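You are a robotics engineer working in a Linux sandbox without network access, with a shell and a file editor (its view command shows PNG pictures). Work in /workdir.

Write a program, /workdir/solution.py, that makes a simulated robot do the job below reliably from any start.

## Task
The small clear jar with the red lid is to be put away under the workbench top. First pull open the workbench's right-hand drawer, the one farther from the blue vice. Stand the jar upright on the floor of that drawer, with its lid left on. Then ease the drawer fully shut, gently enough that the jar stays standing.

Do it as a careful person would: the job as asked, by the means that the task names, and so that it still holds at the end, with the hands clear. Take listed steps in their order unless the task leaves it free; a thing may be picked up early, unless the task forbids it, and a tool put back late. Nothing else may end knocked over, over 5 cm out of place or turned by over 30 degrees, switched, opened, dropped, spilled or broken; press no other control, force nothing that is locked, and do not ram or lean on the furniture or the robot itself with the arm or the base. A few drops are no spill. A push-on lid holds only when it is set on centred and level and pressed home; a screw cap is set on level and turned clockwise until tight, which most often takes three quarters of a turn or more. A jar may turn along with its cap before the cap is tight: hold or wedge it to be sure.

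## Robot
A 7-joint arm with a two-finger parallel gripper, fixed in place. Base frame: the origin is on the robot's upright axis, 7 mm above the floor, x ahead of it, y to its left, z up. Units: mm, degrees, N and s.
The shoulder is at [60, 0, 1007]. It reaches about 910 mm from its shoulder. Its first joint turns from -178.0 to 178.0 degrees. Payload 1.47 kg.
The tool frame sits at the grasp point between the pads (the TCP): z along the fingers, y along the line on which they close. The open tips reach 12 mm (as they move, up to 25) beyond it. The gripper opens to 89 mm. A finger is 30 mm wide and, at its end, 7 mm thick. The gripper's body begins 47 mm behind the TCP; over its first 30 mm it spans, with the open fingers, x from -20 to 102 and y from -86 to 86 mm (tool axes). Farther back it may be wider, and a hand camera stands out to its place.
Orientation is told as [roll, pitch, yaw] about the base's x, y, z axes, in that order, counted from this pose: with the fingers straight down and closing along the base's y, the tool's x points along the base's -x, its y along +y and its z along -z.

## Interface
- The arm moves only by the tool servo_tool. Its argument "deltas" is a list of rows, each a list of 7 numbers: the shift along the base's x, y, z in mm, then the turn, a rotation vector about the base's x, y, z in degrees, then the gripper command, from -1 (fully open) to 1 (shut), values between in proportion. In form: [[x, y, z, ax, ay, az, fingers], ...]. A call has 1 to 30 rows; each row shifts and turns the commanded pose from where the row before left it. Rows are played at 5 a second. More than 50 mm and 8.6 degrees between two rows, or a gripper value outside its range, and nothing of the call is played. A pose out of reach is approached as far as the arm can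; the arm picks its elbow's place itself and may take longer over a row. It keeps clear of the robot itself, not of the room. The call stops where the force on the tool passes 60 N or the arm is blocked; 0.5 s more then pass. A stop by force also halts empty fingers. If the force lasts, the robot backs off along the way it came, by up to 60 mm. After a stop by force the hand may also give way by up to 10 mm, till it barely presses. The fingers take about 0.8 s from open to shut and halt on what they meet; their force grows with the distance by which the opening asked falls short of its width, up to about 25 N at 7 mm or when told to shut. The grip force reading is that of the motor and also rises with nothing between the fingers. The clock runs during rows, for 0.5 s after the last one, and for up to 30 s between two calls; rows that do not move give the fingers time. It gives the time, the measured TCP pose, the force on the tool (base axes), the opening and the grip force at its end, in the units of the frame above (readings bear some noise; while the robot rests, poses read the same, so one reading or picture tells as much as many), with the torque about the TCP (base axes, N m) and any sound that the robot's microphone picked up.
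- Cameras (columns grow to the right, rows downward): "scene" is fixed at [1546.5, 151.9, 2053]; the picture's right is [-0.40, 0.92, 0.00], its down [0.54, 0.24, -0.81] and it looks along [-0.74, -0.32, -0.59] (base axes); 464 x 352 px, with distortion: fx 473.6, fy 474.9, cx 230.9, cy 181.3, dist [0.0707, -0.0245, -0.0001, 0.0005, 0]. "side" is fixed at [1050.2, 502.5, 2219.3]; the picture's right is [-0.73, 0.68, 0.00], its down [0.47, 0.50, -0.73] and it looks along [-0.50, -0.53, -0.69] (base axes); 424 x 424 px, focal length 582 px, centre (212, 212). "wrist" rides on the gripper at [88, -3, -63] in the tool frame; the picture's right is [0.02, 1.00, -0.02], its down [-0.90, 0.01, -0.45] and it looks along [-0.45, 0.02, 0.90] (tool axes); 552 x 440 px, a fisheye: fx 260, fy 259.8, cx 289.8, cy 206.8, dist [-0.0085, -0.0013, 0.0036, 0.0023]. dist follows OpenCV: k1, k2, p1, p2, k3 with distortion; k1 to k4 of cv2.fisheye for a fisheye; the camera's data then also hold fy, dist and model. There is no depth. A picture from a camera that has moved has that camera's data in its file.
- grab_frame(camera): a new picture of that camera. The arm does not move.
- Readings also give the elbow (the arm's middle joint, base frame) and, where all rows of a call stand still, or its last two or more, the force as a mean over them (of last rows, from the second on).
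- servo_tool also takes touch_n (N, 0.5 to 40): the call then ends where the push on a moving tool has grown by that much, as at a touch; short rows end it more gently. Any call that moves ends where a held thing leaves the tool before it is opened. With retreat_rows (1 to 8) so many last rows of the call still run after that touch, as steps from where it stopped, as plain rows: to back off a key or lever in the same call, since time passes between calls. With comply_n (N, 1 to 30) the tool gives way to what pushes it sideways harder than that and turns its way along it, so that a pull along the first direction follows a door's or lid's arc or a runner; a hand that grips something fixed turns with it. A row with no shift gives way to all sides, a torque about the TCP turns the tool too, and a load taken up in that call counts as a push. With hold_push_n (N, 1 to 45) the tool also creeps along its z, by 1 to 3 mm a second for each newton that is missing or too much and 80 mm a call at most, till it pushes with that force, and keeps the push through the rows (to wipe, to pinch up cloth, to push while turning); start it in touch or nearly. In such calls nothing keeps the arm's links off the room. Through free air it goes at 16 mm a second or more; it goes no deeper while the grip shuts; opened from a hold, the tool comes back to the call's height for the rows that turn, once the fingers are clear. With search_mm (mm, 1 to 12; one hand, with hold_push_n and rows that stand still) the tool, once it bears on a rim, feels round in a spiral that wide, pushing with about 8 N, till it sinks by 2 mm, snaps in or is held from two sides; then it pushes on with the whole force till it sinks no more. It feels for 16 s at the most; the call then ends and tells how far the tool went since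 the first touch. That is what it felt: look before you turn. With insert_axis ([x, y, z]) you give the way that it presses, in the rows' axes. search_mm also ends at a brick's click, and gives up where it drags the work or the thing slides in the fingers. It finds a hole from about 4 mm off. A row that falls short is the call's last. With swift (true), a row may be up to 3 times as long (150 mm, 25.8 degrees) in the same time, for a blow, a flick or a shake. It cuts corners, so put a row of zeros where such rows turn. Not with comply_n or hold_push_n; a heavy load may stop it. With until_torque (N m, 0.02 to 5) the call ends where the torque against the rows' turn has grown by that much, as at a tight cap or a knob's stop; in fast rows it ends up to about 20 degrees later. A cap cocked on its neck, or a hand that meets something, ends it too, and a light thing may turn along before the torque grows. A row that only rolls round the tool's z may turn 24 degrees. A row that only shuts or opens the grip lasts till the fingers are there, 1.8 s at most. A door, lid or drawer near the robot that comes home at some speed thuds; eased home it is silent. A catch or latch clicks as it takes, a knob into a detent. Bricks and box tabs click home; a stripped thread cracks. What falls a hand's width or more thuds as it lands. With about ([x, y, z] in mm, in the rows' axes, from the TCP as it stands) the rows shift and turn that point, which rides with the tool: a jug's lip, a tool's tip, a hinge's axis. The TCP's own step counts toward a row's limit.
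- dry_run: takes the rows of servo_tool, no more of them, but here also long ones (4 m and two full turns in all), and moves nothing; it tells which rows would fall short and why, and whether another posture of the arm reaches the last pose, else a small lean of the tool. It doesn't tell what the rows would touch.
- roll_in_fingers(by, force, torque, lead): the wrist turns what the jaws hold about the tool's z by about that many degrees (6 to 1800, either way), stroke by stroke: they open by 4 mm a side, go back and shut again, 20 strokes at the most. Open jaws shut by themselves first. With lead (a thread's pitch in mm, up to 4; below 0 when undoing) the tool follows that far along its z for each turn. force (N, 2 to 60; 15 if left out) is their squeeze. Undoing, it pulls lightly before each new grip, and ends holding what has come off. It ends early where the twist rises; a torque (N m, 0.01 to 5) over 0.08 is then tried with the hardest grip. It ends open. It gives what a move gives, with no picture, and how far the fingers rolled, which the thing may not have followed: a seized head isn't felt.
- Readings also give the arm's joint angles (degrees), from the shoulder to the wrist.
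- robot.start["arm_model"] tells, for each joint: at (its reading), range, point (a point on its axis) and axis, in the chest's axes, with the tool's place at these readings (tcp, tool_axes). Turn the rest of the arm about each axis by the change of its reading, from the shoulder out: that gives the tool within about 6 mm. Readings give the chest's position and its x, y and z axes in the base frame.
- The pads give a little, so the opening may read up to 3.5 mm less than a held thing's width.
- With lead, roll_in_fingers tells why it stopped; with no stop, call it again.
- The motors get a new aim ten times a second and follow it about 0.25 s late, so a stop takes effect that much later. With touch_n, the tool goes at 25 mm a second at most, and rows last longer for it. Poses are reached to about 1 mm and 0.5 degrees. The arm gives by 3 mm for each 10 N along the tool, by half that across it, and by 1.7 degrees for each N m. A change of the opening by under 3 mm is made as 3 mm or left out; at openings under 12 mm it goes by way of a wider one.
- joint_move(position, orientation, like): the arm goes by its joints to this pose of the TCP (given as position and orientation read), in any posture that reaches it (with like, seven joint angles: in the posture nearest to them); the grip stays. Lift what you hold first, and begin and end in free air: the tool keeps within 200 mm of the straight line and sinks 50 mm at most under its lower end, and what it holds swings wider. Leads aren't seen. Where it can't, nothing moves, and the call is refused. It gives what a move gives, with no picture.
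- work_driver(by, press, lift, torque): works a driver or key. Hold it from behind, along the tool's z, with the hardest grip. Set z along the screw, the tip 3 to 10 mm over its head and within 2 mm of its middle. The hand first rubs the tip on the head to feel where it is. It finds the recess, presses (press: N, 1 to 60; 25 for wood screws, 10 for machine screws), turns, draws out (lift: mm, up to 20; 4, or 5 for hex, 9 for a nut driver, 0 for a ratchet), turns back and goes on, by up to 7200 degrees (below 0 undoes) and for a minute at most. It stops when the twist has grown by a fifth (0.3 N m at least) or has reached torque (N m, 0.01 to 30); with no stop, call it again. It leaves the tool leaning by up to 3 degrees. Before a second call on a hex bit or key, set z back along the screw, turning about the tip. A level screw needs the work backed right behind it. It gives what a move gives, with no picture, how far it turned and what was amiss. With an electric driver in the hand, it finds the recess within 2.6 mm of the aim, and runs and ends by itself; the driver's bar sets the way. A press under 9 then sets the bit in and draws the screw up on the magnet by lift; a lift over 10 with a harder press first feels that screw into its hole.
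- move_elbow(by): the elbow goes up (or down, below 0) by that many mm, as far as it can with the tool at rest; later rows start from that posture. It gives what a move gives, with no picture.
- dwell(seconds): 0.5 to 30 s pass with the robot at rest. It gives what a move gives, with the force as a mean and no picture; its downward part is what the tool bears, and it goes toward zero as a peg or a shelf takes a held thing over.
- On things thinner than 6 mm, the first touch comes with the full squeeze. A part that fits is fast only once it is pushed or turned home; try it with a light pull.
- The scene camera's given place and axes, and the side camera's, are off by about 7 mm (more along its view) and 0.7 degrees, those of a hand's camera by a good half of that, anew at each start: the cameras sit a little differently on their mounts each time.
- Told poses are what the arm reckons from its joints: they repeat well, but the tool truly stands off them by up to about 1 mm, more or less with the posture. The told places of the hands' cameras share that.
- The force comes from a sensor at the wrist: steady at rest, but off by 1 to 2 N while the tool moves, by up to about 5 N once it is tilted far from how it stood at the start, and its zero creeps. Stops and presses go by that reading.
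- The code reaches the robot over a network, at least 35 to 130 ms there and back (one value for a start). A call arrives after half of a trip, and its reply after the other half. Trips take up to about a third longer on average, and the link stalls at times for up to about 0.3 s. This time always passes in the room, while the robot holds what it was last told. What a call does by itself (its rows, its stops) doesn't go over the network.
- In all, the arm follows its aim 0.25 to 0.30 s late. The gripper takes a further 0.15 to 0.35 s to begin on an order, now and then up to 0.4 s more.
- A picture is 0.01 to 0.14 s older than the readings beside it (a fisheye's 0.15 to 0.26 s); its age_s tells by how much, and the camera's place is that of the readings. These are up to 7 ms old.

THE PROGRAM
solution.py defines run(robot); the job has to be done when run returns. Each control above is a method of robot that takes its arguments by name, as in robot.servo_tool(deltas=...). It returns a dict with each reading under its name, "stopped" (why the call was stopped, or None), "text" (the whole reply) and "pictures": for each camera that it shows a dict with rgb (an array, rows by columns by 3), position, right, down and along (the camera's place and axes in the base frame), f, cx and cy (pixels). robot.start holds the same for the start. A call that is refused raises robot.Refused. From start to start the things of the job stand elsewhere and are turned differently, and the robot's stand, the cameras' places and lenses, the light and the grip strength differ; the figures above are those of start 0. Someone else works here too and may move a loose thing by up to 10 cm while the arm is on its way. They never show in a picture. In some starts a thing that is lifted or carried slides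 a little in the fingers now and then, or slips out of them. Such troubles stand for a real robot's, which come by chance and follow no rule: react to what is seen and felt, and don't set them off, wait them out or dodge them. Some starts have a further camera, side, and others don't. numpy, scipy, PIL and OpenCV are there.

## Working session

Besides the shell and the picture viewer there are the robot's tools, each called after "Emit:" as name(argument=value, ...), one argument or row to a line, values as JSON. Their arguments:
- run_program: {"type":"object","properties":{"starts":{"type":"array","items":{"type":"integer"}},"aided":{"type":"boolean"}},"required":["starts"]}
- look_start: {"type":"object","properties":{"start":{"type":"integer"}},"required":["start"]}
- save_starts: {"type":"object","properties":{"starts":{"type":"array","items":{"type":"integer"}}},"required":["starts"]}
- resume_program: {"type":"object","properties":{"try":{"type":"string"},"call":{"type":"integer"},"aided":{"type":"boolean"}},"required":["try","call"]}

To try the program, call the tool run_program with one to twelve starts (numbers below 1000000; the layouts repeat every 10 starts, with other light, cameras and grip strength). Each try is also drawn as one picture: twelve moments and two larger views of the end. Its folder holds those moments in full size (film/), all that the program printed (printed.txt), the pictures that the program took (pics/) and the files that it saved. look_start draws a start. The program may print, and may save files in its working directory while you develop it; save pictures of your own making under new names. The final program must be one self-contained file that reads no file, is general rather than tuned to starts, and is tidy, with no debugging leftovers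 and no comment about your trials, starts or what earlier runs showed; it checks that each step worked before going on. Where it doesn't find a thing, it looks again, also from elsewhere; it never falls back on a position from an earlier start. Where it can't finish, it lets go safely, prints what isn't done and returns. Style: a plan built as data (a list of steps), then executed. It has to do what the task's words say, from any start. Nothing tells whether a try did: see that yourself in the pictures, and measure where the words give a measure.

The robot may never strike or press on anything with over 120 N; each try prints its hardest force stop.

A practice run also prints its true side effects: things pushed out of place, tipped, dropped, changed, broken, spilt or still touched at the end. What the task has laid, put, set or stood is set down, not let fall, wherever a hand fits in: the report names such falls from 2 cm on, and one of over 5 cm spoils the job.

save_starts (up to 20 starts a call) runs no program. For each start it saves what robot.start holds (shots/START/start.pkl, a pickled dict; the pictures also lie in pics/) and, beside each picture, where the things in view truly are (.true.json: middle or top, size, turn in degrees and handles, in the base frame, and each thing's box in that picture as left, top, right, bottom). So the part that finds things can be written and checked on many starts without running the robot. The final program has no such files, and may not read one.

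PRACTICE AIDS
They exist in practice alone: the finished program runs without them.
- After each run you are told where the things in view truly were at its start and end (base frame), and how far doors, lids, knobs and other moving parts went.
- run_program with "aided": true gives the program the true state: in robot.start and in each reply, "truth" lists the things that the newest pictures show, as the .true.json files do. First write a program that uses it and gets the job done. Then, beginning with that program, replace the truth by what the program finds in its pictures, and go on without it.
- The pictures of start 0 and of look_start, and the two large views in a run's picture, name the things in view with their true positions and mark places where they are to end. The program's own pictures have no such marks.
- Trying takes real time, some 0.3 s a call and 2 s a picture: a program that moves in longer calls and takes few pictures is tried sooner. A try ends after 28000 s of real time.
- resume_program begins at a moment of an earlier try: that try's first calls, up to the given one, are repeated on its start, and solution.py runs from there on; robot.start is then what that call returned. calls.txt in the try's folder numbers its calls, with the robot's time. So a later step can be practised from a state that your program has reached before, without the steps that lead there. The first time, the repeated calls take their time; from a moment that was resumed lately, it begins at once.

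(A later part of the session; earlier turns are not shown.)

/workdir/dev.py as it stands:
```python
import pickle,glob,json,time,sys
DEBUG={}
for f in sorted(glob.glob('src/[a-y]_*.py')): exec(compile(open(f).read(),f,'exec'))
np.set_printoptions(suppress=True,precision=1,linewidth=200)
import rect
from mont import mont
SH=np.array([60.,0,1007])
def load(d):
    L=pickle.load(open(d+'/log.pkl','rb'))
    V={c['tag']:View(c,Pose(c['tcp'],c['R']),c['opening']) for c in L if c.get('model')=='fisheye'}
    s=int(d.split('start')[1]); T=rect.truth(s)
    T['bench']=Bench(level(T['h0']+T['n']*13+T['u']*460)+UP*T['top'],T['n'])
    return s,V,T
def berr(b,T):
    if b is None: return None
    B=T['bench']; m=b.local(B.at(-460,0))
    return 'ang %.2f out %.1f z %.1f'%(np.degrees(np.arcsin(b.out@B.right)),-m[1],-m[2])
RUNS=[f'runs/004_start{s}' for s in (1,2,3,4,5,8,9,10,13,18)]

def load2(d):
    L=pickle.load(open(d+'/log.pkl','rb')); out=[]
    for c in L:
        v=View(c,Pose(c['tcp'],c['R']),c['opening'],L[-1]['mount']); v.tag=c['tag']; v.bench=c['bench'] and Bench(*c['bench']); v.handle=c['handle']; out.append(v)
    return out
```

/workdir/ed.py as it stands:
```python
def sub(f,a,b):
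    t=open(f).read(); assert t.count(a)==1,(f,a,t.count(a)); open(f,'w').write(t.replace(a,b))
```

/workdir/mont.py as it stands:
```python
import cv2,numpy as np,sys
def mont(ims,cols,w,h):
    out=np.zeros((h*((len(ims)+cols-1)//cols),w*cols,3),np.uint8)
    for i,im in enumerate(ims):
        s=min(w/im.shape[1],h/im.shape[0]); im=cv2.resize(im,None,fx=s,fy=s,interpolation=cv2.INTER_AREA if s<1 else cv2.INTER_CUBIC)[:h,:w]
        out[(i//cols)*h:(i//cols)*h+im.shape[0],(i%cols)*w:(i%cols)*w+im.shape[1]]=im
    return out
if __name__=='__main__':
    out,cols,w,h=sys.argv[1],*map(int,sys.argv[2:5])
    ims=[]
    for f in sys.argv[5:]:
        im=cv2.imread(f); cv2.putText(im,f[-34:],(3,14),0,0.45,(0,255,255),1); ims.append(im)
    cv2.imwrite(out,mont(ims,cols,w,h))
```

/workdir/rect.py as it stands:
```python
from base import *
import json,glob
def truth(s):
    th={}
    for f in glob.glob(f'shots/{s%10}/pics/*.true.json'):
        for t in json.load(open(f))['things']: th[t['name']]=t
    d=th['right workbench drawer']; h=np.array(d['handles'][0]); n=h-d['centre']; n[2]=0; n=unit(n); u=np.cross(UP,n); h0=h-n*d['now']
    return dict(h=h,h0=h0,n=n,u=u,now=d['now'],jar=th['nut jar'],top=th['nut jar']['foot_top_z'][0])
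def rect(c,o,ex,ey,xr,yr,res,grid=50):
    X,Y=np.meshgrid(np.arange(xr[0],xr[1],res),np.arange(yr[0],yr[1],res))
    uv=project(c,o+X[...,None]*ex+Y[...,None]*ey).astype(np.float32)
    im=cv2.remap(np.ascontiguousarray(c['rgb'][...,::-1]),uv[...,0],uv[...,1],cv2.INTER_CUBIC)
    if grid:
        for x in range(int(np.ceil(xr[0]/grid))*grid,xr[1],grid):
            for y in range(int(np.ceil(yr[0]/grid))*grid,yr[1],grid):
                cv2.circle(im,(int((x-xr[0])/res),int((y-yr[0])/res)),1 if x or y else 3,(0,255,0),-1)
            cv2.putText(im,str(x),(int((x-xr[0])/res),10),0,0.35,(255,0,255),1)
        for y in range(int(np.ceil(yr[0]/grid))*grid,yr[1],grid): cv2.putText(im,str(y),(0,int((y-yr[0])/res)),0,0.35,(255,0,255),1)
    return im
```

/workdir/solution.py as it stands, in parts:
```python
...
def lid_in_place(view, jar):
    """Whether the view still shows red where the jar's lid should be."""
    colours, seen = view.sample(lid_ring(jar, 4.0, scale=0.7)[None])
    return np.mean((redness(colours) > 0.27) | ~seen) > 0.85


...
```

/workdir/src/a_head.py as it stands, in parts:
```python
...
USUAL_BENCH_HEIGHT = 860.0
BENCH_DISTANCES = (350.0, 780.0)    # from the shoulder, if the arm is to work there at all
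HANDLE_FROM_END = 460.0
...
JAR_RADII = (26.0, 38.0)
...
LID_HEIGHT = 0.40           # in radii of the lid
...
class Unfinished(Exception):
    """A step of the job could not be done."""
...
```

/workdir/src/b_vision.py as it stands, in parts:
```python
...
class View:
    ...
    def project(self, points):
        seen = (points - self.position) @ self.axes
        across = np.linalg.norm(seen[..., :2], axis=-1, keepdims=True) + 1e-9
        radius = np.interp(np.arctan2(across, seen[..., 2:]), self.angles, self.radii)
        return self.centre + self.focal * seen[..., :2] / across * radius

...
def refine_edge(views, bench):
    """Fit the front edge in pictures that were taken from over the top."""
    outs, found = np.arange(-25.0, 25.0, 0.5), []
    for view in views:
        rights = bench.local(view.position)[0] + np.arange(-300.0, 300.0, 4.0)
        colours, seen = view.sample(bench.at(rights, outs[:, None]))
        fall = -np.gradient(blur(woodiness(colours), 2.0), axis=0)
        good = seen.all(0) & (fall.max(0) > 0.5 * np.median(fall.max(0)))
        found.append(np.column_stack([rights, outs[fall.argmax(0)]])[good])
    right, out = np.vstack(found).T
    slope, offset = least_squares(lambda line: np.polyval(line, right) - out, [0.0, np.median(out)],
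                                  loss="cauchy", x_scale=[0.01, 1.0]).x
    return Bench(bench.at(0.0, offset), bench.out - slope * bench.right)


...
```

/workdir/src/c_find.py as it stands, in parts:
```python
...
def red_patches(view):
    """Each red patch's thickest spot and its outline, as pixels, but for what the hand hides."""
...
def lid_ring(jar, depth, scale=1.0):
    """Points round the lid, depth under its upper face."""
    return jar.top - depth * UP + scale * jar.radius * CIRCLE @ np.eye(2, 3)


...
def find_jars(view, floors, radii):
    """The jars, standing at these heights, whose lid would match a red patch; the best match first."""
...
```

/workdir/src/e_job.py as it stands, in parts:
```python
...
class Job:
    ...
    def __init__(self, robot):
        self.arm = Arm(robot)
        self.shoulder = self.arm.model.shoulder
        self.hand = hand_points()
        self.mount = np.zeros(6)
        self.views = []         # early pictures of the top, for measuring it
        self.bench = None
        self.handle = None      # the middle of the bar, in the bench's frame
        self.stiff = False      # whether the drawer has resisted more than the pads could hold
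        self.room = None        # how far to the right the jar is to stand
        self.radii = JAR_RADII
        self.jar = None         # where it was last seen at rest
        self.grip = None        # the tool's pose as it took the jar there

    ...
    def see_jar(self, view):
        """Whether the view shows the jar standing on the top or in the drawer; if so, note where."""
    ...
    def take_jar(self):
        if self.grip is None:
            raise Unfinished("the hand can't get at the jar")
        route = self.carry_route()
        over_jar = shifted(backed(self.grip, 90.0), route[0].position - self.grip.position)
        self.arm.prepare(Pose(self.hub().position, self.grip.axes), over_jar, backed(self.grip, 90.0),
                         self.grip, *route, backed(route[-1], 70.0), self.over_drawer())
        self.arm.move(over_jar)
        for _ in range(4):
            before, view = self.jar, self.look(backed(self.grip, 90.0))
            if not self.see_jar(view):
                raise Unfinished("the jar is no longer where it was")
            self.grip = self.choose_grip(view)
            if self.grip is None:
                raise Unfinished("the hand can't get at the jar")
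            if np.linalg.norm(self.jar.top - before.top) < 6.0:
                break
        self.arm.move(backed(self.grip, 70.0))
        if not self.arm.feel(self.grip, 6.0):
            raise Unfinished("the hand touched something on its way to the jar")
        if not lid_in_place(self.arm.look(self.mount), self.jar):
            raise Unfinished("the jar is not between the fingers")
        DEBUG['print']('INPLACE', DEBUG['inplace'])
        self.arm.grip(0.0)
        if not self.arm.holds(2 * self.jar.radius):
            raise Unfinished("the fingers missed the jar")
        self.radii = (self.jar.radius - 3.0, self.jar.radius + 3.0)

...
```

```bash
cd /workdir && cat > t11.py <<'E'
from dev import *
ims=[]
for d,i in (('009_start37',12),('015_start41',19),('009_start42',12),('009_start40',13)):
    v=load2('runs/'+d)[i]; top=v.bench.origin[2]; j=find_jars(v,(top,),JAR_RADII)[0]
    c=v.project(j.top).astype(int); h=60; s=4; x0,y0=c-h
    im=cv2.resize(v.rgb[y0:y0+2*h,x0:x0+2*h,::-1].astype(np.uint8),None,fx=s,fy=s,interpolation=cv2.INTER_CUBIC)
    for core,px in red_patches(v):
        for p in px: cv2.circle(im,tuple(((p-[x0,y0]+.5)*s).astype(int)),1,(0,255,0),-1)
    for p in v.project(np.vstack([lid_ring(j,1),lid_ring(j,LID_HEIGHT*j.radius)])): cv2.circle(im,tuple(((p-[x0,y0]+.5)*s).astype(int)),1,(255,0,0),-1)
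    print(d,DEBUG['err']); ims.append(im)
cv2.imwrite('/tmp/m.png',mont(ims,4,400,400))
E
python3 t11.py
```

```text
009_start37 0.7869344349838965
015_start41 0.726610915626084
009_start42 0.8241607661492443
009_start40 0.8529847988674016
```

View /tmp/m.png

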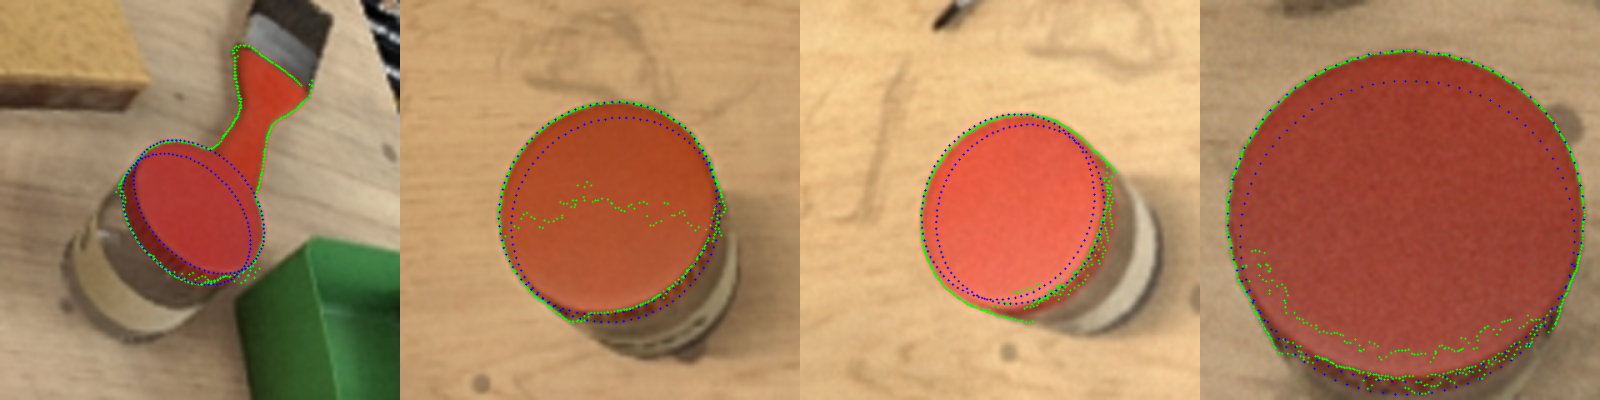

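```bash
cd /workdir && python3 - <<'E'
from ed import sub
sub('src/e_job.py','''            if not self.see_jar(view):
                raise Unfinished("the jar is no longer''','''            if not (self.see_jar(view) or lid_in_place(view, self.jar)):
                raise Unfinished("the jar is no longer''')
sub('src/b_vision.py','''    right, out = np.vstack(found).T
''','''    right, out = np.vstack(found).T
    if len(right) < 20:
        raise Unfinished("too little of the top's front edge is in sight")
''')
sub('src/a_head.py',"BENCH_DISTANCES = (350.0, 780.0)    # from","BENCH_DISTANCES = (350.0, 780.0)  # from")
sub('src/e_job.py','''        self.views = []         # early pictures of the top, for measuring it''','''        self.views = []         # pictures from the search for the bench, reused to measure it''')
E
sh build.sh final; grep -n 'DEBUG\|pickle\|open(' solution.py; cp solution.py final_v1.py
```

```text
986 solution.py
```

Emit:
run_program(
  starts=[60,61,62,63,64,65,66,67,68,69,70,71],
)

```text
start 60: the program ran to its end; ended at 174 s after 125 calls; force stops 0; side effects: none; picture: runs/017_start60/film.png
truly, at the start (base frame, mm): right workbench drawer middle [192.0, -897.0, 728.0], slid to 0.0 (shut 0.0, open 544.0); nut jar middle [285.0, -822.0, 893.0], turned 76.0 degrees; jar lid middle [285.0, -822.0, 930.0], turned 76.0 degrees
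truly, at the end (base frame, mm): right workbench drawer middle [192.0, -897.0, 728.0], slid to 0.0 (shut 0.0, open 544.0); nut jar middle [194.0, -918.0, 740.0], turned 62.0 degrees; cross screwdriver middle [167.0, -913.0, 867.0], turned -12.0 degrees; hammer middle [469.0, -901.0, 868.0], turned -156.0 degrees; jar lid middle [194.0, -918.0, 777.0], turned 62.0 degrees
truly, parts that move: right workbench drawer slides from 0 (shut) to 544 (open) mm: 0 at the start, 0 to 333.5 on the way, 0 at the end; started screw turns from 0 (shut) to 1656 (open) degrees: 0 at the start, 0 to 0 on the way, 0 at the end; started nail slides from 0 (shut) to 24 (open) mm: 0 at the start, 0 to 0 on the way, 0 at the end; parts scale tare button slides from 0 (shut) to 2 (open) mm: -0 at the start, -0 to -0 on the way, -0 at the end
Done: the jar stands in the right-hand drawer, and the drawer is shut.

start 61: the program ran to its end; ended at 156 s after 117 calls; force stops 0; side effects: none; picture: runs/017_start61/film.png
truly, at the start (base frame, mm): right workbench drawer middle [655.0, -646.0, 731.0], slid to 0.0 (shut 0.0, open 544.0); nut jar middle [495.0, -648.0, 899.0], turned -134.0 degrees
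truly, at the end (base frame, mm): right workbench drawer middle [655.0, -646.0, 731.0], slid to -0.0 (shut 0.0, open 544.0); nut jar middle [632.0, -623.0, 746.0], turned -130.0 degrees; cross screwdriver middle [647.0, -669.0, 872.0], turned 53.0 degrees; jar lid middle [632.0, -623.0, 785.0], turned -130.0 degrees; hammer middle [903.0, -489.0, 871.0], turned -161.0 degrees
truly, parts that move: right workbench drawer slides from 0 (shut) to 544 (open) mm: 0 at the start, 0 to 312.9 on the way, -0 at the end; started screw turns from 0 (shut) to 1656 (open) degrees: 0 at the start, 0 to 0 on the way, 0 at the end
Done: the jar stands in the right-hand drawer, and the drawer is shut.

start 62: the program ran to its end; ended at 162 s after 122 calls; force stops 0; side effects: none; picture: runs/017_start62/film.png
truly, at the start (base frame, mm): right workbench drawer middle [752.0, 548.0, 742.0], slid to 0.0 (shut 0.0, open 544.0); nut jar middle [590.0, 458.0, 907.0], turned -76.0 degrees
truly, at the end (base frame, mm): right workbench drawer middle [752.0, 548.0, 742.0], slid to -0.0 (shut 0.0, open 544.0); nut jar middle [731.0, 528.0, 754.0], turned -78.0 degrees; cross screwdriver middle [728.0, 557.0, 882.0], turned 168.0 degrees; jar lid middle [731.0, 528.0, 791.0], turned -78.0 degrees; sanding block middle [885.0, 431.0, 882.0], turned -78.0 degrees; hammer middle [623.0, 757.0, 882.0], turned -38.0 degrees; spent battery tub middle [925.0, 275.0, 904.0], turned -33.0 degrees
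truly, parts that move: right workbench drawer slides from 0 (shut) to 544 (open) mm: 0 at the start, 0 to 319.6 on the way, -0 at the end
Done: the jar stands in the right-hand drawer, and the drawer is shut.

start 63: the program ran to its end; ended at 163 s after 125 calls; force stops 0; side effects: none; picture: runs/017_start63/film.png
truly, at the start (base frame, mm): right workbench drawer middle [148.0, -892.0, 731.0], slid to 0.0 (shut 0.0, open 544.0); nut jar middle [144.0, -803.0, 894.0], turned 154.0 degrees; jar lid middle [144.0, -803.0, 929.0], turned 154.0 degrees
truly, at the end (base frame, mm): right workbench drawer middle [148.0, -892.0, 731.0], slid to -0.0 (shut 0.0, open 544.0); nut jar middle [145.0, -873.0, 741.0], turned 144.0 degrees; cross screwdriver middle [128.0, -911.0, 872.0], turned -23.0 degrees; hammer middle [405.0, -931.0, 870.0], turned 158.0 degrees; jar lid middle [145.0, -873.0, 776.0], turned 144.0 degrees; spent battery tub middle [-181.0, -776.0, 891.0], turned 170.0 degrees
truly, parts that move: right workbench drawer slides from 0 (shut) to 544 (open) mm: 0 at the start, 0 to 318.8 on the way, -0 at the end; started screw turns from 0 (shut) to 1656 (open) degrees: 0 at the start, 0 to 0 on the way, 0 at the end; parts scale tare button slides from 0 (shut) to 2 (open) mm: -0 at the start, -0 to -0 on the way, -0 at the end; started nail slides from 0 (shut) to 24 (open) mm: 0 at the start, 0 to 0 on the way, 0 at the end
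Done: the jar stands in the right-hand drawer, and the drawer is shut.

start 64: the program ran to its end; ended at 162 s after 121 calls; force stops 0; side effects: none; picture: runs/017_start64/film.png
truly, at the start (base frame, mm): right workbench drawer middle [95.0, -837.0, 741.0], slid to 75.7 (shut 0.0, open 544.0); nut jar middle [173.0, -752.0, 904.0], turned 180.0 degrees; spent battery tub middle [-276.0, -804.0, 902.0], turned -172.0 degrees; jar lid middle [173.0, -752.0, 939.0], turned 180.0 degrees
truly, at the end (base frame, mm): right workbench drawer middle [92.0, -913.0, 741.0], slid to -0.0 (shut 0.0, open 544.0); nut jar middle [89.0, -903.0, 751.0], turned 169.0 degrees; cross screwdriver middle [80.0, -907.0, 882.0], turned -25.0 degrees; hammer middle [380.0, -966.0, 881.0], turned 157.0 degrees; jar lid middle [89.0, -903.0, 786.0], turned 169.0 degrees
truly, parts that move: right workbench drawer slides from 0 (shut) to 544 (open) mm: 75.7 at the start, -0 to 335.2 on the way, -0 at the end; started screw turns from 0 (shut) to 1656 (open) degrees: 0 at the start, 0 to 0 on the way, 0 at the end
Done: the jar stands in the right-hand drawer, and the drawer is shut.

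start 65: the program ran to its end; ended at 159 s after 121 calls; force stops 0; side effects: none; picture: runs/017_start65/film.png
truly, at the start (base frame, mm): right workbench drawer middle [212.0, -804.0, 734.0], slid to 85.5 (shut 0.0, open 544.0); nut jar middle [268.0, -752.0, 899.0], turned -94.0 degrees
truly, at the end (base frame, mm): right workbench drawer middle [218.0, -890.0, 734.0], slid to -0.0 (shut 0.0, open 544.0); nut jar middle [208.0, -881.0, 746.0], turned -111.0 degrees; cross screwdriver middle [234.0, -902.0, 874.0], turned 43.0 degrees; jar lid middle [208.0, -881.0, 782.0], turned -111.0 degrees; sanding block middle [57.0, -940.0, 874.0], turned 163.0 degrees; hammer middle [491.0, -924.0, 873.0], turned -177.0 degrees; spent battery tub middle [-120.0, -817.0, 893.0], turned -140.0 degrees
truly, parts that move: right workbench drawer slides from 0 (shut) to 544 (open) mm: 85.5 at the start, -0 to 338.1 on the way, -0 at the end; started screw turns from 0 (shut) to 1656 (open) degrees: 0 at the start, 0 to 0 on the way, 0 at the end
Done: the jar stands in the right-hand drawer, and the drawer is shut.

start 66: the program ran to its end; ended at 165 s after 123 calls; force stops 0; side effects: none; picture: runs/017_start66/film.png
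truly, at the start (base frame, mm): right workbench drawer middle [656.0, -560.0, 735.0], slid to 0.0 (shut 0.0, open 544.0); nut jar middle [453.0, -560.0, 903.0], turned 17.0 degrees; jar lid middle [453.0, -560.0, 943.0], turned 17.0 degrees
truly, at the end (base frame, mm): right workbench drawer middle [656.0, -560.0, 735.0], slid to 0.0 (shut 0.0, open 544.0); nut jar middle [623.0, -528.0, 750.0], turned 22.0 degrees; jar lid middle [623.0, -528.0, 790.0], turned 22.0 degrees; cross screwdriver middle [669.0, -611.0, 876.0], turned 30.0 degrees; spent battery tub middle [336.0, -694.0, 895.0], turned -144.0 degrees; hammer middle [910.0, -396.0, 875.0], turned -143.0 degrees
truly, parts that move: right workbench drawer slides from 0 (shut) to 544 (open) mm: 0 at the start, 0 to 294 on the way, 0 at the end
Done: the jar stands in the right-hand drawer, and the drawer is shut.

start 67: the program ran to its end; ended at 162 s after 120 calls; force stops 0; side effects: none; picture: runs/017_start67/film.png
truly, at the start (base frame, mm): right workbench drawer middle [748.0, -389.0, 742.0], slid to 62.8 (shut 0.0, open 544.0); nut jar middle [596.0, -561.0, 905.0], turned 111.0 degrees
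truly, at the end (base frame, mm): right workbench drawer middle [797.0, -428.0, 742.0], slid to -0.0 (shut 0.0, open 544.0); nut jar middle [764.0, -396.0, 752.0], turned 141.0 degrees; cross screwdriver middle [794.0, -420.0, 883.0], turned 60.0 degrees; jar lid middle [764.0, -396.0, 788.0], turned 141.0 degrees; sanding block middle [718.0, -605.0, 881.0], turned -116.0 degrees; spent battery tub middle [494.0, -642.0, 900.0], turned -122.0 degrees; hammer middle [1036.0, -236.0, 881.0], turned -137.0 degrees
truly, parts that move: right workbench drawer slides from 0 (shut) to 544 (open) mm: 62.8 at the start, -0 to 294.9 on the way, -0 at the end
Done: the jar stands in the right-hand drawer, and the drawer is shut.

start 68: the program ran to its end; ended at 162 s after 124 calls; force stops 0; side effects: none; picture: runs/017_start68/film.png
truly, at the start (base frame, mm): right workbench drawer middle [757.0, 276.0, 736.0], slid to 88.1 (shut 0.0, open 544.0); nut jar middle [805.0, 177.0, 905.0], turned -95.0 degrees
truly, at the end (base frame, mm): right workbench drawer middle [844.0, 266.0, 736.0], slid to -0.0 (shut 0.0, open 544.0); nut jar middle [790.0, 265.0, 752.0], turned -114.0 degrees; jar lid middle [790.0, 265.0, 793.0], turned -114.0 degrees; cross screwdriver middle [882.0, 263.0, 875.0], turned 117.0 degrees; sanding block middle [856.0, 55.0, 876.0], turned -140.0 degrees; hammer middle [912.0, 593.0, 875.0], turned -98.0 degrees
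truly, parts that move: right workbench drawer slides from 0 (shut) to 544 (open) mm: 88.1 at the start, -0 to 282.2 on the way, -0 at the end; started screw turns from 0 (shut) to 1656 (open) degrees: 0 at the start, 0 to 0 on the way, 0 at the end; parts scale tare button slides from 0 (shut) to 2 (open) mm: -0 at the start, -0 to -0 on the way, -0 at the end
Done: the jar stands in the right-hand drawer, and the drawer is shut.

start 69: the program ran to its end; ended at 174 s after 124 calls; force stops 0; side effects: none; picture: runs/017_start69/film.png
truly, at the start (base frame, mm): right workbench drawer middle [137.0, -927.0, 733.0], slid to 0.0 (shut 0.0, open 544.0); nut jar middle [54.0, -840.0, 900.0], turned -133.0 degrees
truly, at the end (base frame, mm): right workbench drawer middle [137.0, -927.0, 733.0], slid to -0.0 (shut 0.0, open 544.0); nut jar middle [131.0, -941.0, 747.0], turned -137.0 degrees; cross screwdriver middle [75.0, -960.0, 874.0], turned 47.0 degrees; hammer middle [401.0, -973.0, 873.0], turned 177.0 degrees; jar lid middle [131.0, -941.0, 786.0], turned -137.0 degrees; sanding block middle [-62.0, -944.0, 873.0], turned 144.0 degrees; spent battery tub middle [-185.0, -829.0, 893.0], turned 142.0 degrees
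truly, parts that move: right workbench drawer slides from 0 (shut) to 544 (open) mm: 0 at the start, 0 to 334.2 on the way, -0 at the end; started screw turns from 0 (shut) to 1656 (open) degrees: 0 at the start, 0 to 0 on the way, 0 at the end
Done: the jar stands in the right-hand drawer, and the drawer is shut.

start 70: the program ran to its end; ended at 161 s after 125 calls; force stops 0; side effects: none; picture: runs/017_start70/film.png
truly, at the start (base frame, mm): right workbench drawer middle [192.0, -897.0, 728.0], slid to 0.0 (shut 0.0, open 544.0); nut jar middle [285.0, -822.0, 893.0], turned 76.0 degrees; jar lid middle [285.0, -822.0, 930.0], turned 76.0 degrees
truly, at the end (base frame, mm): right workbench drawer middle [192.0, -897.0, 728.0], slid to 0.0 (shut 0.0, open 544.0); nut jar middle [188.0, -903.0, 740.0], turned 62.0 degrees; cross screwdriver middle [167.0, -913.0, 867.0], turned -12.0 degrees; jar lid middle [188.0, -903.0, 777.0], turned 62.0 degrees; hammer middle [469.0, -901.0, 868.0], turned -156.0 degrees
truly, parts that move: right workbench drawer slides from 0 (shut) to 544 (open) mm: 0 at the start, 0 to 316.4 on the way, 0 at the end; started screw turns from 0 (shut) to 1656 (open) degrees: 0 at the start, 0 to 0 on the way, 0 at the end; started nail slides from 0 (shut) to 24 (open) mm: 0 at the start, 0 to 0 on the way, 0 at the end; parts scale tare button slides from 0 (shut) to 2 (open) mm: -0 at the start, -0 to -0 on the way, -0 at the end
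Done: the jar stands in the right-hand drawer, and the drawer is shut.

start 71: the program ran to its end; ended at 155 s after 122 calls; force stops 0; side effects: none; picture: runs/017_start71/film.png
truly, at the start (base frame, mm): right workbench drawer middle [655.0, -646.0, 731.0], slid to 0.0 (shut 0.0, open 544.0); nut jar middle [495.0, -648.0, 899.0], turned -134.0 degrees
truly, at the end (base frame, mm): right workbench drawer middle [655.0, -646.0, 731.0], slid to -0.0 (shut 0.0, open 544.0); nut jar middle [632.0, -622.0, 746.0], turned -130.0 degrees; cross screwdriver middle [647.0, -669.0, 872.0], turned 53.0 degrees; jar lid middle [632.0, -622.0, 785.0], turned -130.0 degrees; hammer middle [903.0, -490.0, 871.0], turned -161.0 degrees
truly, parts that move: right workbench drawer slides from 0 (shut) to 544 (open) mm: 0 at the start, 0 to 311.9 on the way, -0 at the end; started screw turns from 0 (shut) to 1656 (open) degrees: 0 at the start, 0 to 0 on the way, 0 at the end
Done: the jar stands in the right-hand drawer, and the drawer is shut.
```

View /workdir/runs/017_start68/film.png

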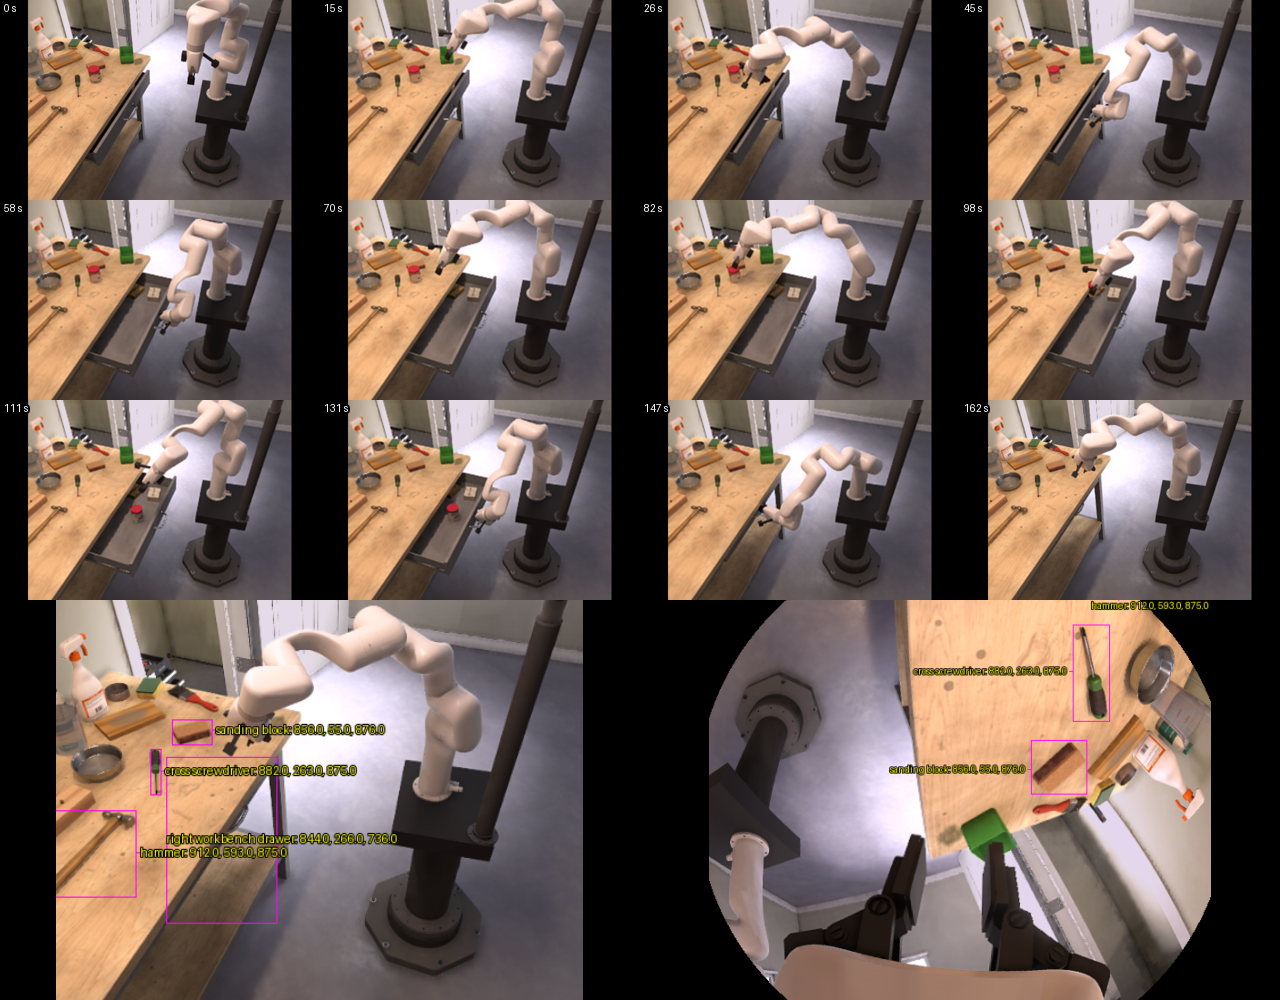

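Emit:
run_program(
  starts=[1072,2073,3074,4075,5076,6077,7078,8079,9080,10081,11082,12083],
)

```text
start 1072: the program ran to its end; ended at 156 s after 122 calls; force stops 0; side effects: none; picture: runs/018_start1072/film.png
truly, at the start (base frame, mm): right workbench drawer middle [752.0, 548.0, 742.0], slid to 0.0 (shut 0.0, open 544.0); nut jar middle [590.0, 458.0, 907.0], turned -76.0 degrees
truly, at the end (base frame, mm): right workbench drawer middle [751.0, 547.0, 742.0], slid to 0.3 (shut 0.0, open 544.0); nut jar middle [729.0, 524.0, 754.0], turned -78.0 degrees; cross screwdriver middle [728.0, 557.0, 882.0], turned 168.0 degrees; jar lid middle [729.0, 524.0, 791.0], turned -78.0 degrees; sanding block middle [885.0, 431.0, 882.0], turned -78.0 degrees; hammer middle [623.0, 757.0, 882.0], turned -38.0 degrees
truly, parts that move: right workbench drawer slides from 0 (shut) to 544 (open) mm: 0 at the start, 0 to 310.4 on the way, 0.3 at the end
Done: the jar stands in the right-hand drawer, and the drawer is shut.

start 2073: the program ran to its end; ended at 164 s after 125 calls; force stops 0; side effects: none; picture: runs/018_start2073/film.png
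truly, at the start (base frame, mm): right workbench drawer middle [148.0, -892.0, 731.0], slid to 0.0 (shut 0.0, open 544.0); nut jar middle [144.0, -803.0, 894.0], turned 154.0 degrees
truly, at the end (base frame, mm): right workbench drawer middle [148.0, -891.0, 731.0], slid to 0.2 (shut 0.0, open 544.0); nut jar middle [142.0, -882.0, 741.0], turned 148.0 degrees; cross screwdriver middle [128.0, -911.0, 872.0], turned -23.0 degrees; hammer middle [405.0, -931.0, 870.0], turned 158.0 degrees; jar lid middle [142.0, -882.0, 776.0], turned 148.0 degrees; spent battery tub middle [-181.0, -776.0, 891.0], turned 170.0 degrees
truly, parts that move: right workbench drawer slides from 0 (shut) to 544 (open) mm: 0 at the start, 0 to 329 on the way, 0.2 at the end; started screw turns from 0 (shut) to 1656 (open) degrees: 0 at the start, 0 to 0 on the way, 0 at the end; parts scale tare button slides from 0 (shut) to 2 (open) mm: -0 at the start, -0 to -0 on the way, -0 at the end
Done: the jar stands in the right-hand drawer, and the drawer is shut.

start 3074: the program ran to its end; ended at 161 s after 118 calls; force stops 0; side effects: none; picture: runs/018_start3074/film.png
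truly, at the start (base frame, mm): right workbench drawer middle [95.0, -837.0, 741.0], slid to 75.7 (shut 0.0, open 544.0); nut jar middle [172.0, -752.0, 904.0], turned 180.0 degrees; jar lid middle [172.0, -752.0, 939.0], turned 180.0 degrees
truly, at the end (base frame, mm): right workbench drawer middle [92.0, -913.0, 741.0], slid to -0.0 (shut 0.0, open 544.0); nut jar middle [90.0, -903.0, 751.0], turned 168.0 degrees; cross screwdriver middle [79.0, -907.0, 882.0], turned -25.0 degrees; hammer middle [380.0, -966.0, 881.0], turned 157.0 degrees; jar lid middle [90.0, -903.0, 786.0], turned 168.0 degrees
truly, parts that move: right workbench drawer slides from 0 (shut) to 544 (open) mm: 75.7 at the start, -0 to 334.3 on the way, -0 at the end; started screw turns from 0 (shut) to 1656 (open) degrees: 0 at the start, 0 to 0 on the way, 0 at the end
Done: the jar stands in the right-hand drawer, and the drawer is shut.

start 4075: the program ran to its end; ended at 163 s after 121 calls; force stops 0; side effects: none; picture: runs/018_start4075/film.png
truly, at the start (base frame, mm): right workbench drawer middle [212.0, -804.0, 734.0], slid to 85.5 (shut 0.0, open 544.0); nut jar middle [268.0, -752.0, 899.0], turned -94.0 degrees
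truly, at the end (base frame, mm): right workbench drawer middle [218.0, -890.0, 734.0], slid to -0.0 (shut 0.0, open 544.0); nut jar middle [213.0, -876.0, 746.0], turned -106.0 degrees; cross screwdriver middle [234.0, -902.0, 874.0], turned 43.0 degrees; jar lid middle [213.0, -876.0, 782.0], turned -106.0 degrees; sanding block middle [57.0, -940.0, 874.0], turned 163.0 degrees; hammer middle [491.0, -924.0, 873.0], turned -177.0 degrees; spent battery tub middle [-120.0, -817.0, 893.0], turned -140.0 degrees
truly, parts that move: right workbench drawer slides from 0 (shut) to 544 (open) mm: 85.5 at the start, -0 to 332.7 on the way, -0 at the end; started screw turns from 0 (shut) to 1656 (open) degrees: 0 at the start, 0 to 0 on the way, 0 at the end; started nail slides from 0 (shut) to 24 (open) mm: 0 at the start, 0 to 0 on the way, 0 at the end; parts scale tare button slides from 0 (shut) to 2 (open) mm: -0 at the start, -0 to -0 on the way, -0 at the end
Done: the jar stands in the right-hand drawer, and the drawer is shut.

start 5076: the program ran to its end; ended at 155 s after 123 calls; force stops 0; side effects: none; picture: runs/018_start5076/film.png
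truly, at the start (base frame, mm): right workbench drawer middle [656.0, -560.0, 735.0], slid to 0.0 (shut 0.0, open 544.0); nut jar middle [453.0, -560.0, 903.0], turned 17.0 degrees; jar lid middle [453.0, -560.0, 943.0], turned 17.0 degrees
truly, at the end (base frame, mm): right workbench drawer middle [656.0, -560.0, 735.0], slid to -0.0 (shut 0.0, open 544.0); nut jar middle [628.0, -527.0, 750.0], turned 26.0 degrees; jar lid middle [628.0, -527.0, 790.0], turned 26.0 degrees; cross screwdriver middle [669.0, -611.0, 876.0], turned 30.0 degrees; spent battery tub middle [336.0, -694.0, 895.0], turned -144.0 degrees; hammer middle [910.0, -396.0, 875.0], turned -143.0 degrees
truly, parts that move: right workbench drawer slides from 0 (shut) to 544 (open) mm: 0 at the start, 0 to 298.3 on the way, -0 at the end
Done: the jar stands in the right-hand drawer, and the drawer is shut.

start 6077: the program ran to its end; ended at 152 s after 116 calls; force stops 0; side effects: none; picture: runs/018_start6077/film.png
truly, at the start (base frame, mm): right workbench drawer middle [748.0, -389.0, 742.0], slid to 62.8 (shut 0.0, open 544.0); nut jar middle [596.0, -561.0, 905.0], turned 111.0 degrees; jar lid middle [596.0, -561.0, 941.0], turned 111.0 degrees; spent battery tub middle [494.0, -642.0, 900.0], turned -122.0 degrees; cross screwdriver middle [794.0, -420.0, 883.0], turned 60.0 degrees
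truly, at the end (base frame, mm): right workbench drawer middle [797.0, -428.0, 742.0], slid to -0.0 (shut 0.0, open 544.0); nut jar middle [760.0, -398.0, 752.0], turned 133.0 degrees; cross screwdriver middle [794.0, -420.0, 883.0], turned 60.0 degrees; jar lid middle [760.0, -398.0, 788.0], turned 133.0 degrees; sanding block middle [718.0, -605.0, 881.0], turned -116.0 degrees; hammer middle [1036.0, -236.0, 881.0], turned -137.0 degrees; spent battery tub middle [494.0, -642.0, 900.0], turned -122.0 degrees
truly, parts that move: right workbench drawer slides from 0 (shut) to 544 (open) mm: 62.8 at the start, 0 to 292.4 on the way, -0 at the end
Done: the jar stands in the right-hand drawer, and the drawer is shut.

start 7078: the program ran to its end; ended at 157 s after 122 calls; force stops 0; side effects: none; picture: runs/018_start7078/film.png
truly, at the start (base frame, mm): right workbench drawer middle [757.0, 276.0, 736.0], slid to 88.1 (shut 0.0, open 544.0); nut jar middle [805.0, 177.0, 905.0], turned -95.0 degrees
truly, at the end (base frame, mm): right workbench drawer middle [844.0, 266.0, 736.0], slid to -0.0 (shut 0.0, open 544.0); nut jar middle [799.0, 270.0, 752.0], turned -114.0 degrees; jar lid middle [799.0, 270.0, 793.0], turned -114.0 degrees; cross screwdriver middle [882.0, 263.0, 875.0], turned 117.0 degrees; sanding block middle [856.0, 55.0, 876.0], turned -140.0 degrees; hammer middle [912.0, 593.0, 875.0], turned -98.0 degrees
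truly, parts that move: right workbench drawer slides from 0 (shut) to 544 (open) mm: 88.1 at the start, -0 to 289.4 on the way, -0 at the end; started screw turns from 0 (shut) to 1656 (open) degrees: 0 at the start, 0 to 0 on the way, 0 at the end; parts scale tare button slides from 0 (shut) to 2 (open) mm: -0 at the start, -0 to -0 on the way, -0 at the end
Done: the jar stands in the right-hand drawer, and the drawer is shut.

start 8079: the program ran to its end; ended at 174 s after 125 calls; force stops 0; side effects: none; picture: runs/018_start8079/film.png
truly, at the start (base frame, mm): right workbench drawer middle [137.0, -927.0, 733.0], slid to 0.0 (shut 0.0, open 544.0); nut jar middle [54.0, -840.0, 900.0], turned -133.0 degrees
truly, at the end (base frame, mm): right workbench drawer middle [137.0, -927.0, 733.0], slid to -0.0 (shut 0.0, open 544.0); nut jar middle [137.0, -936.0, 747.0], turned -135.0 degrees; cross screwdriver middle [75.0, -960.0, 874.0], turned 47.0 degrees; hammer middle [401.0, -973.0, 873.0], turned 177.0 degrees; jar lid middle [137.0, -936.0, 786.0], turned -135.0 degrees; sanding block middle [-62.0, -944.0, 873.0], turned 144.0 degrees; spent battery tub middle [-186.0, -829.0, 893.0], turned 142.0 degrees
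truly, parts that move: right workbench drawer slides from 0 (shut) to 544 (open) mm: 0 at the start, 0 to 332.6 on the way, -0 at the end; started screw turns from 0 (shut) to 1656 (open) degrees: 0 at the start, 0 to 0 on the way, 0 at the end
Done: the jar stands in the right-hand drawer, and the drawer is shut.

start 9080: the program ran to its end; ended at 166 s after 121 calls; force stops 0; side effects: none; picture: runs/018_start9080/film.png
truly, at the start (base frame, mm): right workbench drawer middle [192.0, -897.0, 728.0], slid to 0.0 (shut 0.0, open 544.0); nut jar middle [285.0, -822.0, 893.0], turned 76.0 degrees; jar lid middle [285.0, -822.0, 930.0], turned 76.0 degrees
truly, at the end (base frame, mm): right workbench drawer middle [192.0, -897.0, 728.0], slid to -0.0 (shut 0.0, open 544.0); nut jar middle [191.0, -915.0, 740.0], turned 62.0 degrees; cross screwdriver middle [167.0, -913.0, 867.0], turned -12.0 degrees; jar lid middle [191.0, -915.0, 777.0], turned 62.0 degrees; hammer middle [469.0, -902.0, 868.0], turned -156.0 degrees; spent battery tub middle [-148.0, -832.0, 890.0], turned -126.0 degrees
truly, parts that move: right workbench drawer slides from 0 (shut) to 544 (open) mm: 0 at the start, 0 to 328.4 on the way, -0 at the end; started screw turns from 0 (shut) to 1656 (open) degrees: 0 at the start, 0 to 0 on the way, 0 at the end; started nail slides from 0 (shut) to 24 (open) mm: 0 at the start, 0 to 0 on the way, 0 at the end; parts scale tare button slides from 0 (shut) to 2 (open) mm: -0 at the start, -0 to -0 on the way, -0 at the end
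Done: the jar stands in the right-hand drawer, and the drawer is shut.

start 10081: the program ran to its end; ended at 156 s after 119 calls; force stops 0; side effects: none; picture: runs/018_start10081/film.png
truly, at the start (base frame, mm): right workbench drawer middle [655.0, -646.0, 731.0], slid to 0.0 (shut 0.0, open 544.0); nut jar middle [495.0, -648.0, 899.0], turned -134.0 degrees
truly, at the end (base frame, mm): right workbench drawer middle [655.0, -646.0, 731.0], slid to -0.0 (shut 0.0, open 544.0); nut jar middle [628.0, -619.0, 746.0], turned -129.0 degrees; cross screwdriver middle [647.0, -669.0, 872.0], turned 53.0 degrees; jar lid middle [628.0, -619.0, 785.0], turned -129.0 degrees; hammer middle [903.0, -490.0, 871.0], turned -161.0 degrees
truly, parts that move: right workbench drawer slides from 0 (shut) to 544 (open) mm: 0 at the start, 0 to 312.5 on the way, -0 at the end; started screw turns from 0 (shut) to 1656 (open) degrees: 0 at the start, 0 to 0 on the way, 0 at the end
Done: the jar stands in the right-hand drawer, and the drawer is shut.

start 11082: the program ran to its end; ended at 158 s after 123 calls; force stops 0; side effects: none; picture: runs/018_start11082/film.png
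truly, at the start (base frame, mm): right workbench drawer middle [752.0, 548.0, 742.0], slid to 0.0 (shut 0.0, open 544.0); nut jar middle [590.0, 459.0, 907.0], turned -76.0 degrees; jar lid middle [590.0, 459.0, 944.0], turned -76.0 degrees
truly, at the end (base frame, mm): right workbench drawer middle [752.0, 548.0, 742.0], slid to -0.0 (shut 0.0, open 544.0); nut jar middle [722.0, 524.0, 754.0], turned -81.0 degrees; cross screwdriver middle [728.0, 557.0, 882.0], turned 168.0 degrees; jar lid middle [722.0, 524.0, 791.0], turned -81.0 degrees; sanding block middle [885.0, 431.0, 882.0], turned -78.0 degrees; hammer middle [623.0, 757.0, 882.0], turned -38.0 degrees; spent battery tub middle [925.0, 275.0, 904.0], turned -33.0 degrees
truly, parts that move: right workbench drawer slides from 0 (shut) to 544 (open) mm: 0 at the start, 0 to 307.8 on the way, -0 at the end
Done: the jar stands in the right-hand drawer, and the drawer is shut.

start 12083: the program ran to its end; ended at 162 s after 125 calls; force stops 0; side effects: none; picture: runs/018_start12083/film.png
truly, at the start (base frame, mm): right workbench drawer middle [148.0, -892.0, 731.0], slid to 0.0 (shut 0.0, open 544.0); nut jar middle [144.0, -803.0, 894.0], turned 154.0 degrees
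truly, at the end (base frame, mm): right workbench drawer middle [148.0, -892.0, 731.0], slid to 0.0 (shut 0.0, open 544.0); nut jar middle [145.0, -872.0, 741.0], turned 143.0 degrees; cross screwdriver middle [128.0, -911.0, 872.0], turned -23.0 degrees; hammer middle [405.0, -931.0, 870.0], turned 158.0 degrees; jar lid middle [145.0, -872.0, 776.0], turned 143.0 degrees; spent battery tub middle [-181.0, -776.0, 891.0], turned 170.0 degrees
truly, parts that move: right workbench drawer slides from 0 (shut) to 544 (open) mm: 0 at the start, 0 to 320.4 on the way, 0 at the end; started screw turns from 0 (shut) to 1656 (open) degrees: 0 at the start, 0 to 0 on the way, 0 at the end; parts scale tare button slides from 0 (shut) to 2 (open) mm: -0 at the start, -0 to -0 on the way, -0 at the end; started nail slides from 0 (shut) to 24 (open) mm: 0 at the start, 0 to 0 on the way, 0 at the end
Done: the jar stands in the right-hand drawer, and the drawer is shut.
```

```bash
cd /workdir && cmp solution.py final_v1.py && echo same && cat runs/017*/printed.txt runs/018*/printed.txt | sort | uniq -c && grep -n '#' solution.py | grep -v -- '-----'
```

```text
same
     24 Done: the jar stands in the right-hand drawer, and the drawer is shut.
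18:BAR_OPENING = 32.0          # wide enough for the handle's bar, narrow enough to go behind it
19:LONGEST_SLIDE = 45.0        # a jar that slides farther in the fingers has left them
20:HAND_BOXES = [              # the open hand, as opposite corners in the tool's frame
27:# The make of the workbench and the jar. These say where to search and what to expect.
29:BENCH_DISTANCES = (350.0, 780.0)  # from the shoulder, if the arm is to work there at all
32:HANDLE_SETBACK = 19.0       # the shut drawer's bar lies this far behind the top's front edge
33:OVERHANG_CLEARED = 60.0     # this far out, a finger can get behind the bar from above
37:FRONT_BEHIND_HANDLE = 62.0  # from the bar to the inside of the drawer's front
42:JAR_HEIGHT = 2.72           # in radii of the lid
43:LID_HEIGHT = 0.40           # in radii of the lid
46:Jar = namedtuple("Jar", "top radius")  # the middle of the lid's upper face, and the lid's radius
466:    # Each row is compared with itself, because the shadows of the top and the front run along rows.
637:        self.views = []         # pictures from the search for the bench, reused to measure it
639:        self.handle = None      # the middle of the bar, in the bench's frame
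640:        self.stiff = False      # whether the drawer has resisted more than the pads could hold
641:        self.room = None        # how far to the right the jar is to stand
643:        self.jar = None         # where it was last seen at rest
644:        self.grip = None        # the tool's pose as it took the jar there
646:    # Poses
711:    # Looking
744:    # Conditions
755:    # Working the drawer
801:    # The steps
```

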